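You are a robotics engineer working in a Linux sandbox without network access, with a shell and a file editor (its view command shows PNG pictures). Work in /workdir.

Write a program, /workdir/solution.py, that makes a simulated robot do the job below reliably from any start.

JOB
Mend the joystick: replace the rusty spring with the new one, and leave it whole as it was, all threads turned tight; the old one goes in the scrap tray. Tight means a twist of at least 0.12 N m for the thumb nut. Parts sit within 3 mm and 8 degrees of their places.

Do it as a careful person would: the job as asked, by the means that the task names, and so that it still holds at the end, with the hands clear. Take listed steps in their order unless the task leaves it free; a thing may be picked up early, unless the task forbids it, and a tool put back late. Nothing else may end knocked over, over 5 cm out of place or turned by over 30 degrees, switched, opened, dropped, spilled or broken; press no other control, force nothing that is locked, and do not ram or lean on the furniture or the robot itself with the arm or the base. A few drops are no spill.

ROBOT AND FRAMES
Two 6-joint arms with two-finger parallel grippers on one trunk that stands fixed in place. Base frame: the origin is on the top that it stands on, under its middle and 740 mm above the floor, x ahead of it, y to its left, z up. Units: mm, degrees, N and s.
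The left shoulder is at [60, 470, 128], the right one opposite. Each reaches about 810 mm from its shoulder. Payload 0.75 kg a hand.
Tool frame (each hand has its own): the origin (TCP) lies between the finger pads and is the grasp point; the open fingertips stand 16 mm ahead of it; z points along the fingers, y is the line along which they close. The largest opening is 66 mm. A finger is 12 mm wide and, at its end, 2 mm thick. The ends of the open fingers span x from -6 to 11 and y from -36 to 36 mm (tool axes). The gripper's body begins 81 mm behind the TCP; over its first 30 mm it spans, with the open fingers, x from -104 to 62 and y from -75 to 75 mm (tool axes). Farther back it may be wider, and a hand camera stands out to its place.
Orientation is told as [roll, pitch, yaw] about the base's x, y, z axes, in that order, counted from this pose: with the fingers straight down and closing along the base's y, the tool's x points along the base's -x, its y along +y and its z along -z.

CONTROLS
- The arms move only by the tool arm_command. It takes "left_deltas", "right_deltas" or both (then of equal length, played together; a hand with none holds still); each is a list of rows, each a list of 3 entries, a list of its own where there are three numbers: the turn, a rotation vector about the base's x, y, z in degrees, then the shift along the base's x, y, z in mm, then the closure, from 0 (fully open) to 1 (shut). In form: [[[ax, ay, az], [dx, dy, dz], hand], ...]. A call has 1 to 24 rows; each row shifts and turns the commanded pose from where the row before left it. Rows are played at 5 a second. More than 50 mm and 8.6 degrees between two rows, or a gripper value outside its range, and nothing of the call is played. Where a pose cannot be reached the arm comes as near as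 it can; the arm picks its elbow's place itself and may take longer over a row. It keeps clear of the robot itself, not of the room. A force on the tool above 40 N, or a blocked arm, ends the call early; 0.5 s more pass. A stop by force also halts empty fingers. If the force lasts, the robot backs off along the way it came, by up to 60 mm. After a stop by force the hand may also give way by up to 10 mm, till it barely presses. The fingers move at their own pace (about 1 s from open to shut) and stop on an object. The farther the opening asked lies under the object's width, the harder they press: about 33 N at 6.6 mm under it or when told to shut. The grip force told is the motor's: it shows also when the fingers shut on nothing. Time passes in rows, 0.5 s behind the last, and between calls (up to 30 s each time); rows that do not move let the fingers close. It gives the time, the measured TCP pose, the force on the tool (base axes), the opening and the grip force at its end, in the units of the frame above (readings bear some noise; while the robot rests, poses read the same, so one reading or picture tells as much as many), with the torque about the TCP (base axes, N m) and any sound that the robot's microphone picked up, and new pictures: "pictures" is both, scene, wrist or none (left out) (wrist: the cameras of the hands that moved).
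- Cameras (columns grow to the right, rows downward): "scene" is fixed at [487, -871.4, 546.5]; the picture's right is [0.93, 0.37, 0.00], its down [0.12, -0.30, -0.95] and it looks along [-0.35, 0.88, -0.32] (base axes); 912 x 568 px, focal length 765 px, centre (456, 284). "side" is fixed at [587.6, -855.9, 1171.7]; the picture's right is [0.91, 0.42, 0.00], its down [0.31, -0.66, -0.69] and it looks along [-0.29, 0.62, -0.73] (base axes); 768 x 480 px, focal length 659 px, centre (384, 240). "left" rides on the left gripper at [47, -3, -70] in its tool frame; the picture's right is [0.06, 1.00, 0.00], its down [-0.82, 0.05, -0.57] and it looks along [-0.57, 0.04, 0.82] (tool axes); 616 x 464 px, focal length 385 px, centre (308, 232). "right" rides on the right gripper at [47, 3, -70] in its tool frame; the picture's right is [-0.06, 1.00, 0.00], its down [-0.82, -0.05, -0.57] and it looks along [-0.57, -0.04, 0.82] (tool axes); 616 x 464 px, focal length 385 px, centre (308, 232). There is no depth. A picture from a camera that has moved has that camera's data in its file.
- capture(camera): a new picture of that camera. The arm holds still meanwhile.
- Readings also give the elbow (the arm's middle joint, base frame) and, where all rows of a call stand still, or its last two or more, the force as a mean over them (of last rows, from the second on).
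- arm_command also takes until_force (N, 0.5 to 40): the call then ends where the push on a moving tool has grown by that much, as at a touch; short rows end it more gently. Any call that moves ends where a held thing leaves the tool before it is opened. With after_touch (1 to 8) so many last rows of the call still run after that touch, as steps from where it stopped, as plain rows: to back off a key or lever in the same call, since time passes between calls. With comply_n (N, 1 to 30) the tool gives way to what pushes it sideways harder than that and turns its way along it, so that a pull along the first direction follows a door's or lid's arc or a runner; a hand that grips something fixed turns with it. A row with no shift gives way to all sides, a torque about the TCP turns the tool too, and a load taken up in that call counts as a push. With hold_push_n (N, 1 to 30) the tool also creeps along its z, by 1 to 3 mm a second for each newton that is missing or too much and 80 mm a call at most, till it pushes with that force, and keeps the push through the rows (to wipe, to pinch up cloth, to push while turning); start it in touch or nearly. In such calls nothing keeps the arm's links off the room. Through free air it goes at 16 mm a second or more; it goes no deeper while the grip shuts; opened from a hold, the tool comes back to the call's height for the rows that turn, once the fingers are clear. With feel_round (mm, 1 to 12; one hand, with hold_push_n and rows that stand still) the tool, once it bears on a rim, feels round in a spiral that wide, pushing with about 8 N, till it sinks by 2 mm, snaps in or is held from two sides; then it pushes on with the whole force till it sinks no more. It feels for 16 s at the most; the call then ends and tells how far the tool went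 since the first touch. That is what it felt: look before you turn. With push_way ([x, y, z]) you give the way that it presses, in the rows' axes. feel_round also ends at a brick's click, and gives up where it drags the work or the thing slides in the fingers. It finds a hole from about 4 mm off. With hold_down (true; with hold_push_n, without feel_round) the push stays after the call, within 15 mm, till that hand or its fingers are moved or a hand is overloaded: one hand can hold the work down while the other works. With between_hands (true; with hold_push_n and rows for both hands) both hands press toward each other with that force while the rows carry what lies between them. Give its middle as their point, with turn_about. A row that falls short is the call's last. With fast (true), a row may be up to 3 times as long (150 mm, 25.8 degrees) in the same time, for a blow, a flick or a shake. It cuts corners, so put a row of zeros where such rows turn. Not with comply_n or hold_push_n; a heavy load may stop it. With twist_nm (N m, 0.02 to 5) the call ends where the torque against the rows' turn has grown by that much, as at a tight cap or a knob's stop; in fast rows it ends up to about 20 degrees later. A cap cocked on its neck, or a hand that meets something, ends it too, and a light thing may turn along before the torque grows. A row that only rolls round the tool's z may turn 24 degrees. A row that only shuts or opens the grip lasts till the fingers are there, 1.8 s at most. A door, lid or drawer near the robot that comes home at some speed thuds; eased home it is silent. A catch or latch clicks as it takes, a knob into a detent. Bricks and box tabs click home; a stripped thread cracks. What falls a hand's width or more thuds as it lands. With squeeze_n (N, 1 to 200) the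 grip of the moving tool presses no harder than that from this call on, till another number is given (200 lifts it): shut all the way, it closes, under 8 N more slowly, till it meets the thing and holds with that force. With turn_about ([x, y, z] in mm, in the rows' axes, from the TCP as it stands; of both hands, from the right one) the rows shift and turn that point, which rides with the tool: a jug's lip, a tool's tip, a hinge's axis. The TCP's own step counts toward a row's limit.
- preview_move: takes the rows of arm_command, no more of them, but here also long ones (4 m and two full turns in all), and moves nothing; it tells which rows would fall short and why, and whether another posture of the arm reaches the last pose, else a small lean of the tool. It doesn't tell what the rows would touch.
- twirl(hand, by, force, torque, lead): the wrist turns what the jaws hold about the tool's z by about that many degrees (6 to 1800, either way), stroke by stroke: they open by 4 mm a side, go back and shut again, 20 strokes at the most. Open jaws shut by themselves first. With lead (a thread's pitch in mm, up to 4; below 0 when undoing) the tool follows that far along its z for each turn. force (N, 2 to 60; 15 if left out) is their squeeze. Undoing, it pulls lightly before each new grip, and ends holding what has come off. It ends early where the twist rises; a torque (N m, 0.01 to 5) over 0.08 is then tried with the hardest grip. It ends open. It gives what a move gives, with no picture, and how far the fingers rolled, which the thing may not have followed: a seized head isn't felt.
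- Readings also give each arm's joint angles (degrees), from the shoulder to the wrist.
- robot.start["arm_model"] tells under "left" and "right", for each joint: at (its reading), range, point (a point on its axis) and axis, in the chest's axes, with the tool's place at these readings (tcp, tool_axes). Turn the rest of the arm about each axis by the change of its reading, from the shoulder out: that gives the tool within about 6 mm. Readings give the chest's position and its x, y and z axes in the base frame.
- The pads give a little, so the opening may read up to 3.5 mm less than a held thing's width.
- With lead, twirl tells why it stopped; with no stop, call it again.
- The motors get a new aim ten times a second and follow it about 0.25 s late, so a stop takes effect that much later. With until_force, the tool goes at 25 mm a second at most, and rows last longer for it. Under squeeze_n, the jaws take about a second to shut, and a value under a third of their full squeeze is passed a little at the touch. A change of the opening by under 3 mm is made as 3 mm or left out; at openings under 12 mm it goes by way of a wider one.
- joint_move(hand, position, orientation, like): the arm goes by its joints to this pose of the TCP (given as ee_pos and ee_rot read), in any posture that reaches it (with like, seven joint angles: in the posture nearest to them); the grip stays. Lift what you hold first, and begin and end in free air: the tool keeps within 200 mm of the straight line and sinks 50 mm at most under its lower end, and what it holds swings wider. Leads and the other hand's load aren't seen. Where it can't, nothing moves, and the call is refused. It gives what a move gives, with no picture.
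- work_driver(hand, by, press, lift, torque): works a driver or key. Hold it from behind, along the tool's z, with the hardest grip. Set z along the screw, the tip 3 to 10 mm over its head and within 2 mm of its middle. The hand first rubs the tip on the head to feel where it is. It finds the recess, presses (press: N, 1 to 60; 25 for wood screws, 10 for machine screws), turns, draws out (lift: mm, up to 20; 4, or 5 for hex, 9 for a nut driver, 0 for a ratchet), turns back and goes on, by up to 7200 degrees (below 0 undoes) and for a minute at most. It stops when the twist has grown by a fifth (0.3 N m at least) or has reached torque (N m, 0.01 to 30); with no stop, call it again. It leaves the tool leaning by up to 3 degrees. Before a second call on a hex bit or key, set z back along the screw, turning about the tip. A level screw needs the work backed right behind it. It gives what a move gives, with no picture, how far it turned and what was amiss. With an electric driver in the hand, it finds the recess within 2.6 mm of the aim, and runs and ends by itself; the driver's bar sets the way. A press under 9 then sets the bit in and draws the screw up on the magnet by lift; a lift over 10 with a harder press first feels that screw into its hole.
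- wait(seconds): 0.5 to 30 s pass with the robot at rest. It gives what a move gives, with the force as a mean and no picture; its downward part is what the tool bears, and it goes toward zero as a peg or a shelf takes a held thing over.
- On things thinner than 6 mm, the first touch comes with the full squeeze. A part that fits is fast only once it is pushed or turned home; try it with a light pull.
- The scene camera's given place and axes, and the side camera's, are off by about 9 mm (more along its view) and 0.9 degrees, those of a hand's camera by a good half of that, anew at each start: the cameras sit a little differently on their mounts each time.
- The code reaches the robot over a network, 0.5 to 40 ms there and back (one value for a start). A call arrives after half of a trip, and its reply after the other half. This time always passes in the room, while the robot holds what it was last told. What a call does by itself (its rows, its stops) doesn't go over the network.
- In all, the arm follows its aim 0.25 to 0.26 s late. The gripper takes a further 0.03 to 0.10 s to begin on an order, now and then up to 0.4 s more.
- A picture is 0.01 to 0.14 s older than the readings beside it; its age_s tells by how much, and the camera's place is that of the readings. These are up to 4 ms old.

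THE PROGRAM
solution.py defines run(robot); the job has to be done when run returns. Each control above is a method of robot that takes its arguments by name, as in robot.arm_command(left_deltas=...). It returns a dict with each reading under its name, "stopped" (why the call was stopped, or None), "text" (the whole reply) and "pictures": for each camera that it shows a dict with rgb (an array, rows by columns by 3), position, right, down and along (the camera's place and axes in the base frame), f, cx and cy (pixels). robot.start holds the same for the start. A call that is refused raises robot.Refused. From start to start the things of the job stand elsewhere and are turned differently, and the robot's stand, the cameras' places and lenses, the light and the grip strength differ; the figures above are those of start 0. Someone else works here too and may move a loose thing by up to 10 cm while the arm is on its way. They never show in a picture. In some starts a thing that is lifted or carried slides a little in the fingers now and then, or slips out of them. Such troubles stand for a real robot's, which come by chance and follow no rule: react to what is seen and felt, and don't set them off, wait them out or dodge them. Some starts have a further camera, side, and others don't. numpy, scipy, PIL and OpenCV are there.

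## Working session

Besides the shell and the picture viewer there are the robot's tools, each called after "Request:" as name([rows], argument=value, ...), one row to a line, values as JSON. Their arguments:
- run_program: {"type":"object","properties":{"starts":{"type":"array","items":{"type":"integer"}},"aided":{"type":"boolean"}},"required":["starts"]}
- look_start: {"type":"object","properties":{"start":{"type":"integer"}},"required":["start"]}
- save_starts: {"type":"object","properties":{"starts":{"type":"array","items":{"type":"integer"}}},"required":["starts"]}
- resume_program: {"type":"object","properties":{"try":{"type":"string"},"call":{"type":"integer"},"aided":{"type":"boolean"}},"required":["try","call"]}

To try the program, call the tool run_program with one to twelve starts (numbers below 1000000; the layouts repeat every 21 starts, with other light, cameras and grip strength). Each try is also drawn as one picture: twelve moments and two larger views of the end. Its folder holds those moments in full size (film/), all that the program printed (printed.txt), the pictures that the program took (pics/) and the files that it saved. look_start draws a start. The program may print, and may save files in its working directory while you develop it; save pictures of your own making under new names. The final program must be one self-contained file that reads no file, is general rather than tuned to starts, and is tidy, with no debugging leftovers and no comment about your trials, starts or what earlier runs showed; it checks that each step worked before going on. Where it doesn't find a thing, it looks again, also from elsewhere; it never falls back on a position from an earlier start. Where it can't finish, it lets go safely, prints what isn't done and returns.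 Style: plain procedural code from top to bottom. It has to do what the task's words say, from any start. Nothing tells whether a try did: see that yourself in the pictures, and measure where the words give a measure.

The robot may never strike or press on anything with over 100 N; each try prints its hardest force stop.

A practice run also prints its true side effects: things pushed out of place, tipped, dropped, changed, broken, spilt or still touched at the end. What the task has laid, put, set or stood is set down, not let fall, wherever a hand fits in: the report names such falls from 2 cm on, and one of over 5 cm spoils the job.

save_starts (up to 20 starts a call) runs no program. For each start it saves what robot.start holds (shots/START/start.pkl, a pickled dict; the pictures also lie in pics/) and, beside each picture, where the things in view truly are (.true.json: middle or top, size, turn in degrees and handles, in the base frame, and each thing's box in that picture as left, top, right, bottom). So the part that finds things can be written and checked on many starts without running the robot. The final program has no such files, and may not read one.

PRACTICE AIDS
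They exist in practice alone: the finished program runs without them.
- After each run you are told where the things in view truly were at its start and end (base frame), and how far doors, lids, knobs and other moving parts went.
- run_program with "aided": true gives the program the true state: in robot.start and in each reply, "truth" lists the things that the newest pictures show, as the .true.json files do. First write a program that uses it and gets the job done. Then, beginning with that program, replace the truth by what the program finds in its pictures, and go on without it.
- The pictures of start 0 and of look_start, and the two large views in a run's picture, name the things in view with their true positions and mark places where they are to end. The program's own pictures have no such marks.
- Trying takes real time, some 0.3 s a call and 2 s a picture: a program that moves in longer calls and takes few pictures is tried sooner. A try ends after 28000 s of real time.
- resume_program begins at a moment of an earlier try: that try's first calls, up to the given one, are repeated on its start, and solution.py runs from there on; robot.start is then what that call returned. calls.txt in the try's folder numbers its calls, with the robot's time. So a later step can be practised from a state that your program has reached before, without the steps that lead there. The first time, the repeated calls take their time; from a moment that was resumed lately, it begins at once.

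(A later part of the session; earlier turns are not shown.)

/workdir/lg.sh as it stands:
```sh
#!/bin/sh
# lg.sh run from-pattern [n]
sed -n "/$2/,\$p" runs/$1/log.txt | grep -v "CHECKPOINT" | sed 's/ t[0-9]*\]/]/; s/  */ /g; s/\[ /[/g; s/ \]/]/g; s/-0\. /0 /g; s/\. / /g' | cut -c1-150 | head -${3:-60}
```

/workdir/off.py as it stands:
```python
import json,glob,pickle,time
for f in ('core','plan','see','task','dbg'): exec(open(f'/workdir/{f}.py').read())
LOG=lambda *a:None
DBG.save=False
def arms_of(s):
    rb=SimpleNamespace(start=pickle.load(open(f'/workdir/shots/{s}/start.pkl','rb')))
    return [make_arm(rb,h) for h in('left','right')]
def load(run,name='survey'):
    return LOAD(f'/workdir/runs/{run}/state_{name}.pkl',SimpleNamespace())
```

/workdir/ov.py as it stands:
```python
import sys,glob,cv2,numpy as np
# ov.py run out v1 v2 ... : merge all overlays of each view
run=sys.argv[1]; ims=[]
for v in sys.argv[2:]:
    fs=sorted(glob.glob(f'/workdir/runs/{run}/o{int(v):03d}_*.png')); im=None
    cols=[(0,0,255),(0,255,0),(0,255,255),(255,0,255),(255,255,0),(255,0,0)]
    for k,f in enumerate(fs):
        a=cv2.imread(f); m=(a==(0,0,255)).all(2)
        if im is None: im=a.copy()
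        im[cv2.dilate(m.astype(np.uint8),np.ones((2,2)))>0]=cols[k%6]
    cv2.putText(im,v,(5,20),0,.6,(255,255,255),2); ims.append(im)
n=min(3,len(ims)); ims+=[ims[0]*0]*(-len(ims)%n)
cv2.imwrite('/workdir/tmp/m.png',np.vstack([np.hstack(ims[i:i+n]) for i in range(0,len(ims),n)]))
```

```bash
cd /workdir; ./lg.sh 038_start25 "===== remove head" 22 | cut -c1-130; echo; ./lg.sh 038_start25 "===== install head" 22 | cut -c1-130; echo; ./lg.sh 038_start19 "===== remove grip" 24 | cut -c1-130; python3 - <<'E'
exec(open('/workdir/off.py').read())
for run,t0,t1 in (('038_start25',378,389),('038_start19',452,464)):
    for c in pickle.load(open(f'/workdir/runs/{run}/log.pkl','rb')):
        if t0<c['time_s']<t1: print(c['time_s'],c['pose'][:3,3],c['left_gripper_width'],c['left_ft_force'],[l for l in c['text'].split('\n') if 'heard' in l], c['stopped'])
E
```

```text
[l c281 v40] ===== remove head
[l c287 v41] stick 274 [0.94, 0.94] [1.2 -0.3 -0.5 0 0 -0.1]
[l c291 v42] stick 382 [0.87, 0.86] [-0.1 -0.1 -0.6 0 0.1 0.]
[l c294 v42] closed on head width 42.9 miss [-0.1 0.4 -1.2 0.1 0 -0.1] F [0.8 -6.7 1.8]
[l c295 v42] pull 2.6 lead [2.4 -1.4 11.4] F [-0.7 0.2 -6.4]
[l c296 v42] pull 4.8 lead [2.3 -1 12.2] F [-0.7 -0.2 -6.1]
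[l c297 v42] pull 7.5 lead [2.1 -0.9 12.5] F [0.6 -0.3 -6.]
[l c299 v43] hold head [0.77, 0.78] [-0.2 0 -0.3 0.4 0.1 -0.]
[l c299 v43] stick 150 [0.93, 0.92] [0.1 -0.1 -1.1 0 -0.1 -0.1]
[l c300 v43] up 222.7 [0.5 -1.1 -2.5 0 0 -0.] F [-2.4 9.7 -6.]
[l c301 v43] up 247.1 [0.5 -0.8 0.6 -0.1 0 0.1] F [-3.4 8.9 -6.7]
[l c302 v43] up 260.2 [0.2 0.2 -1.2 0 0 0.] F [-2.1 8.9 -7.5]
[l c305 v43] !! stopped in row 6 (left hand): the held thing left the tool; the commanded pose is now the measured o ['heard: thud
[l c305 v43] TROUBLE the head slipped out of the fingers
[l c305 v43] SLIPPED head [147.2 43.1 253.7] width 0.0
[l c313 v44] hint v44 [346.4 -231.7 0.] q 0.96 merit 0.79 [345.5 -230 -0.6] 161
[l c313 v44] hunted head [198.3 -273 0 0 0 -92.5]
[l c313 v44] ===== remove grip
[l c319 v45] stick 274 [0.96, 0.96] [0 0.3 -0.9 0 0 -0.]
[l c323 v46] stick 513 [0.84, 0.84] [0.3 -0.1 -0.7 0 0.1 -0.]
[l c328 v46] closed on grip width 28.7 miss [-0.2 -0.2 -1.2 0.1 0 -0.1] F [0.1 -3.9 3.8]
[l c329 v46] pull 1.7 lead [2.8 -2 3.7] F [-1.5 3 -7.5]

[l c782 v102] ===== install head
[r c798 v103] spot head [0.8, 0.81] [0.2 1.2 -0.5 0.1 0.1 -1.2]
[r c801 v103] closed on head width 42.9 miss [0 0.4 1.1 0.2 0.1 0.6] F [0 0.5 0.8]
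[r c803 v104] hold head [0.94, 0.94] [0.5 0.2 0.3 0.1 0.1 -0.2]
[r c803 v104] no route to [201.6 -58.9 75.2] -110 room [61.2 -57.6]
[r c803 v104] no route to [219.6 -58.9 75.2] -110 room [61.2 -111.5]
[r c803 v104] no route to [237.6 -58.9 75.2] -110 room [61.2 -43.8]
[r c803 v104] no route to [201.6 -76.9 75.2] -110 room [61.2 -83.]
[r c803 v104] no route to [183.6 -76.9 75.2] -110 room [61.2 -5.2]
[r c803 v104] no route to [219.6 -76.9 75.2] -110 room [61.2 -82.4]
[r c810 v105] hold head [0.96, 0.97] [-0.1 0.2 0.3 0.3 0 -0.2]
[r c814 v105] set down head [-0.5 0.7 1.3 0.4 0 -0.2] F [0.3 1.4 2.]
[r c819 v106] spot head [0.78, 0.78] [-0.2 0 -1 0.1 0.1 -0.6]
[r c829 v107] spot head [0.82, 0.82] [0 1.1 0.2 0 0.1 0.3]
[r c837 v107] closed on head width 42.9 miss [-0.9 0 0.2 -0.1 -0.1 0.3] F [-0.7 -2.1 0.2]
[r c839 v108] hold head [0.8, 0.79] [-0.3 0 0.2 0.3 -0.1 0.]
[r c843 v109] hold head [0.65, 0.64] [0 0 -0.1 0 -0.1 0.1]
[r c845 v109] set down head [0.6 0.8 0.5 0.2 -0.1 0.] F [1.1 3.5 9.3]
[r c850 v110] spot head [0.79, 0.79] [0.1 0 0 0 0.1 -0.]
[l c865 v111] spot head [0.81, 0.81] [-0.6 -1 -1 0.1 0 -0.1]
[l c872 v111] closed on head width 42.9 miss [0.7 -0.3 0.1 -0.2 -0.1 0.4] F [1.9 -3.1 -0.1]
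[l c874 v112] hold head [0.91, 0.9] [-0.2 -1.4 0.1 -0.3 0 -0.3]

[l c337 v49] ===== remove grip
[l c343 v50] stick 274 [0.94, 0.94] [-0.4 0.4 -1.1 0 -0.1 -0.2]
[l c346 v51] stick 510 [0.77, 0.76] [0.3 -0.4 -1.1 0.1 0.2 0.1]
[l c353 v51] closed on grip width 28.8 miss [-0.6 -0.6 1.6 -0.2 0 -0.1] F [0.5 -1.9 -0.4]
[l c354 v51] pull 2.7 lead [3.5 -1.7 14.7] F [-0.7 -1.4 -5.1]
[l c355 v51] pull 6.1 lead [3.7 -1.2 14.3] F [-0.9 0.2 -5.6]
[l c356 v51] pull 9.0 lead [3.5 -1.2 15.] F [-0.4 -0.7 -4.8]
[l c358 v52] hold grip [0.91, 0.91] [-0.8 0.1 -1.1 0.2 0 0.]
[l c358 v52] stick 247 [0.8, 0.8] [0.6 0.3 -1.3 0.1 0.1 -0.3]
[l c359 v52] up 159.2 [-0.3 0.5 1.7 -0.1 0 0.3] F [-0.4 0.7 -5.4]
[l c360 v52] !! stopped in row 5 (left hand): the held thing left the tool; the commanded pose is now the measured o [] [152.5 107
[l c360 v52] TROUBLE the grip slipped out of the fingers
[l c360 v52] SLIPPED grip [149.8 108.9 173.5] width 8.8
[l c369 v53] stick 346 [0.89, 0.89] [-0.9 0.4 -1.4 -0.1 0.1 -0.]
[l c369 v53] on stick? grip 128 [0.92, 0.94] [-0.6 -0.5 -1.6 -0.1 0 -0.3]
[l c375 v54] stick 270 [0.94, 0.94] [0.9 0.2 -1.3 0 0 -0.]
[l c379 v55] stick 508 [0.62, 0.62] [-0.2 -0.5 -1.1 0 0 0.1]
[l c387 v55] closed on grip width 28.8 miss [-0.4 0.2 -0.6 0.2 0 0.] F [-1 9 -0.2]
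[l c388 v55] pull 3.1 lead [-2.4 -3.9 2.8] F [-0.1 5.8 -3.8]
[l c389 v55] pull 5.7 lead [-1.4 -3.4 3.9] F [0.4 6 -3.8]
[l c390 v55] pull 8.5 lead [-1.6 -3.2 4.2] F [0.2 3.9 -4.1]
[l c392 v56] hold grip [0.93, 0.93] [-0.9 0.3 -1 0.2 0 -0.]
[l c392 v56] stick 249 [0.93, 0.92] [0.8 -0.3 -1.2 0 0.1 -0.1]
[l c393 v56] up 158.2 [0.1 0.2 2.6 -0.4 0 0.] F [1.4 2.9 -6.]
379.6 [153.  103.  251.2] 42.9 [-2.4, 9.7, -6.0] [] None
381.5 [153.  102.7 275.6] 42.9 [-3.4, 8.9, -6.7] [] None
382.6 [153.3 101.7 288.7] 42.9 [-2.1, 8.9, -7.5] [] None
383.5 [153.5 102.3 305.6] 42.9 [-3.9, 9.3, -7.8] [] None
386.6 [149.1  42.2 282.2] 0.0 [1.5, -5.9, 3.7] ['heard: thud, thud'] stopped in row 6 (left hand): the held thing left the tool; the commanded pose is now the measured one
388.3 [148.7  42.9 281.9] 66.1 [-1.6, 6.9, -4.3] [] None
452.1 [151.4 108.2 179.2] 54.0 [1.3, -6.4, 2.1] [] None
453.0 [151.9 108.5 179.4] 54.0 [0.0, -2.6, -3.4] [] None
454.4 [152.  107.9 179.6] 28.8 [0.5, -1.9, -0.4] [] None
455.3 [152.  108.1 182.3] 28.8 [-0.7, -1.4, -5.1] [] None
456.3 [151.8 107.7 185.7] 28.8 [-0.9, 0.2, -5.6] [] None
457.2 [151.9 107.8 188.6] 29.8 [-0.4, -0.7, -4.8] [] None
458.0 [151.9 108.  188.6] 31.0 [-0.3, -1.1, -5.5] [] None
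460.6 [152.2 107.5 211.9] 31.0 [-0.4, 0.7, -5.4] [] None
462.2 [152.5 107.8 226.2] 8.8 [-0.5, 1.5, -0.5] [] stopped in row 5 (left hand): the held thing left the tool; the commanded pose is now the measured one
463.8 [152.5 107.8 226.2] 53.5 [-1.2, -0.2, -0.1] [] None
```

View /workdir/runs/038_start25/film.png

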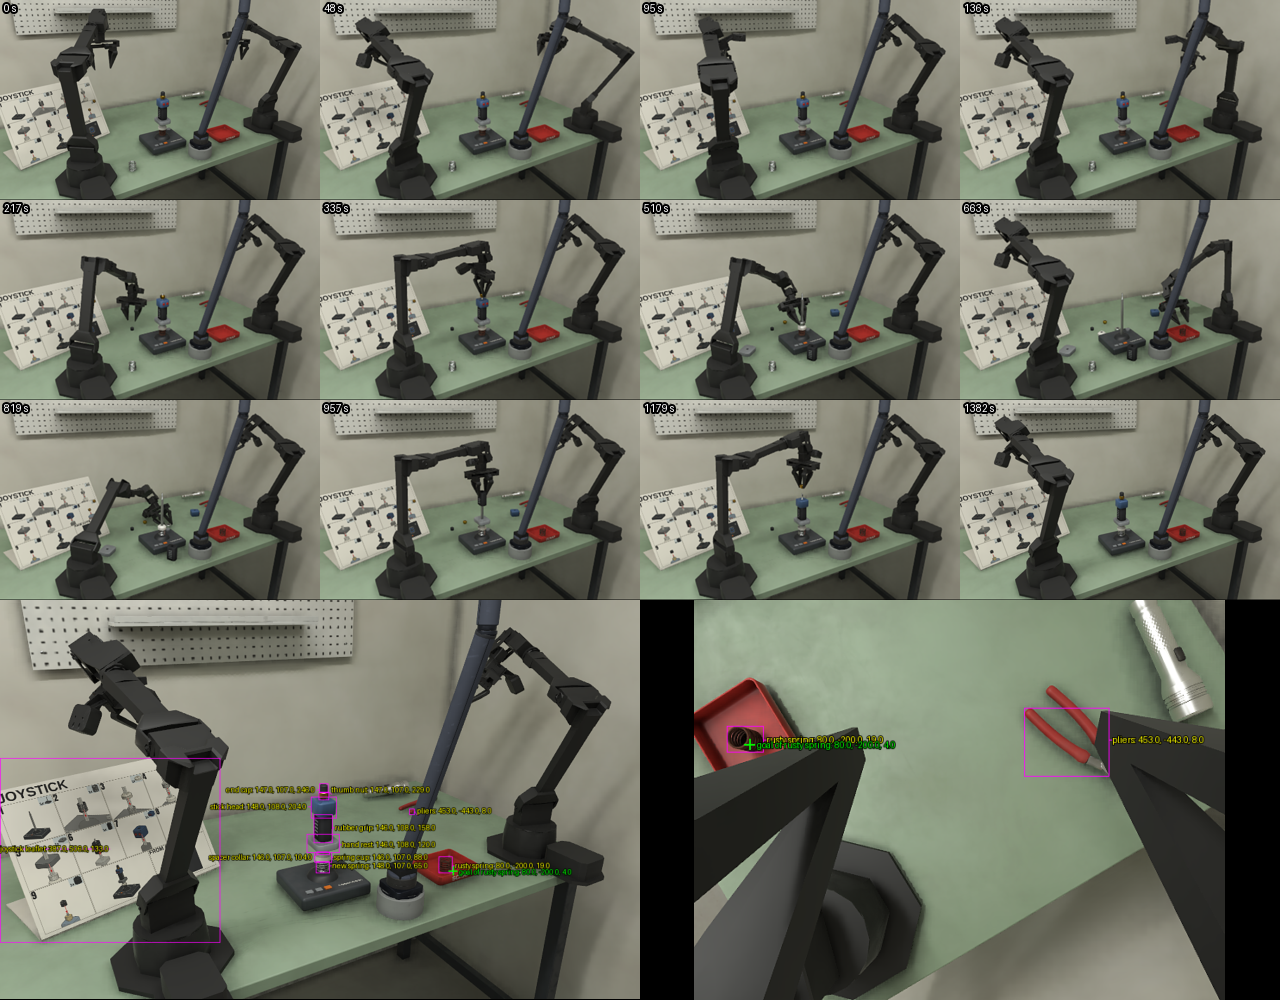

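```bash
cd /workdir && ./lg.sh 038_start28 "===== install grip" 12 | cut -c1-130; echo; ./lg.sh 038_start28 "===== install new" 48 | grep -v "down [12]\|down [6-9]"| cut -c1-130; python3 ov.py 038_start28 109 110 111 76 77 78
```

```text
[l c877 v107] ===== install grip
[l c886 v108] spot grip [0.03, 0.1] [-0.5 -0.6 -0.4 0 0 -0.1]
[l c891 v109] spot grip [0.0, 0.15] [63.8 1.2 0 0 0.1 0.7]
[l c895 v110] spot grip [0.02, 0.43] [-62.7 51.9 0.3 -0.1 0 -0.4]
[l c895 v110] hunted grip [-62.7 51.9 0 0 0 -0.4]
[l c903 v111] spot grip [0.22, 0.24] [-0.6 -0.1 -0.1 0 0 -0.3]
[l c908 v112] spot grip [0.48, 0.5] [-0.5 -0.1 -0.1 -0.1 0 0.1]
[l c908 v112] hunted grip [-0.5 -0.1 0 0 0 0.1]
[l c914 v113] spot grip [0.24, 0.28] [-0.1 0 0.4 0 0 -0.1]
[l c919 v114] spot grip [0.5, 0.39] [-0.4 -0.2 0 0 0 0.1]
[l c919 v114] hunted grip [-0.4 -0.2 0 0 0 0.1]
[l c925 v115] spot grip [0.21, 0.23] [-0.2 0.2 -0.1 0 0 -0.4]

[l c553 v70] ===== install new spring
[l c565 v71] spot new spring [0.53, 0.64] [-0.8 -1.1 -2.8 -0.1 0.1 0.]
[l c571 v71] closed on new spring width 28.1 miss [0.1 -0.5 0.4 0.1 0 0.3] F [-3 2.3 0.]
[l c573 v72] hold new spring [0.41, 0.73] [0.1 0.2 -4.7 -1 0 0.]
[l c580 v74] hold new spring [0.63, 0.76] [0.2 0 -8.5 0.3 0 0.]
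[l c580 v74] stick 216 [0.95, 0.95] [1.2 -0.9 -1.7 0 0 -0.2]
[l c583 v75] hold new spring [0.72, 0.72] [0 0.2 0.5 0.1 0 -0.]
[l c583 v75] stick hidden 91
[l c598 v75] down 56 [0.3 0.5 -1.8 0.3 0.1 0.1] F [1.3 -1.8 3.2]
[l c600 v76] hold new spring [0.38, 0.54] [0 -0.5 -6.6 -0.5 0 0.]
[l c600 v76] stick 353 [0.8, 0.8] [0.2 -0.8 -1.5 0 0 0.1]
[l c603 v76] down 49 [0.9 -1 2.2 0 -0.5 0.1] F [1.2 -0.8 3.8]
[l c608 v77] stick 343 [0.82, 0.82] [0.1 0.3 -1.6 0.1 0 -0.]
[l c608 v77] inspect new spring q 0.43 [-0.3 2.7 1.2 -0.1 -0.1 0.]
[l c615 v77] FAILED closing on new spring width 12.5 miss [-0.5 0.3 -0.4 0.1 0 0.1] F [-1.5 -1.1 -0.1]
[l c618 v77] TROUBLE the new spring does not go onto its seat
[l c627 v78] stick 344 [0.91, 0.91] [-0.2 0.3 -2.2 0 0 0.]
[l c631 v79] stick 646 [0.63, 0.63] [0.6 -0.7 -2 -0.1 0.1 0.]
[l c638 v79] closed on new spring width 28.9 miss [0.7 0.1 0.6 0 -0.1 0.] F [1.9 1.7 -0.2]
[l c639 v79] pull 1.0 lead [2.2 -7.6 8.7] F [0.9 0.7 -2.8]
[l c640 v79] pull 3.9 lead [2.2 -7.9 8.9] F [1 1.4 -5.8]
[l c641 v79] pull 6.2 lead [2.5 -7.6 9.8] F [0.3 -0.7 -5.8]
[l c642 v79] pull 9.7 lead [2.4 -8.1 9.2] F [-0.1 1.1 -5.5]
[l c644 v80] hold new spring [0.36, 0.56] [-0.1 -3.3 -1.5 -2 0 -0.]
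[l c644 v80] stick 387 [0.77, 0.76] [0 0.2 -2 0 0 0.1]
[l c645 v80] up 83.7 [0 0.1 -0.5 0.1 0.1 0.1] F [0.7 -0.1 -5.8]
[l c646 v80] up 109.2 [0.8 0.7 -0.4 -0.1 -0.1 -0.1] F [0.1 -0.6 -5.3]
[l c647 v80] up 134.5 [0.6 0.1 -0.4 0 -0.3 -0.] F [0.2 0.3 -5.1]
[l c648 v80] up 159.0 [-0.4 -0.5 0.5 0.1 0 0.1] F [-0.2 0.6 -5.1]
[l c649 v80] up 186.6 [-1 -0.1 -2.5 0.1 0.3 -0.2] F [0.5 2.1 -5.5]
[l c650 v80] up 212.7 [0.2 1.3 -1.1 0.2 0 -0.4] F [1.5 0.3 -5.8]
[l c651 v80] up 238.1 [1.1 0.8 -0.5 0.1 0 0.1] F [1 0.1 -4.9]
[l c652 v80] up 260.7 [0.3 -0.2 -1.7 0.3 0.1 0.2] F [-0.2 1.2 -5.4]
[l c659 v82] hold new spring [0.68, 0.75] [0.1 0.8 -0.2 2 0.2 -0.]
[l c659 v82] stick 226 [0.9, 0.9] [-0.3 0.3 -1 0.1 0 -0.2]
```

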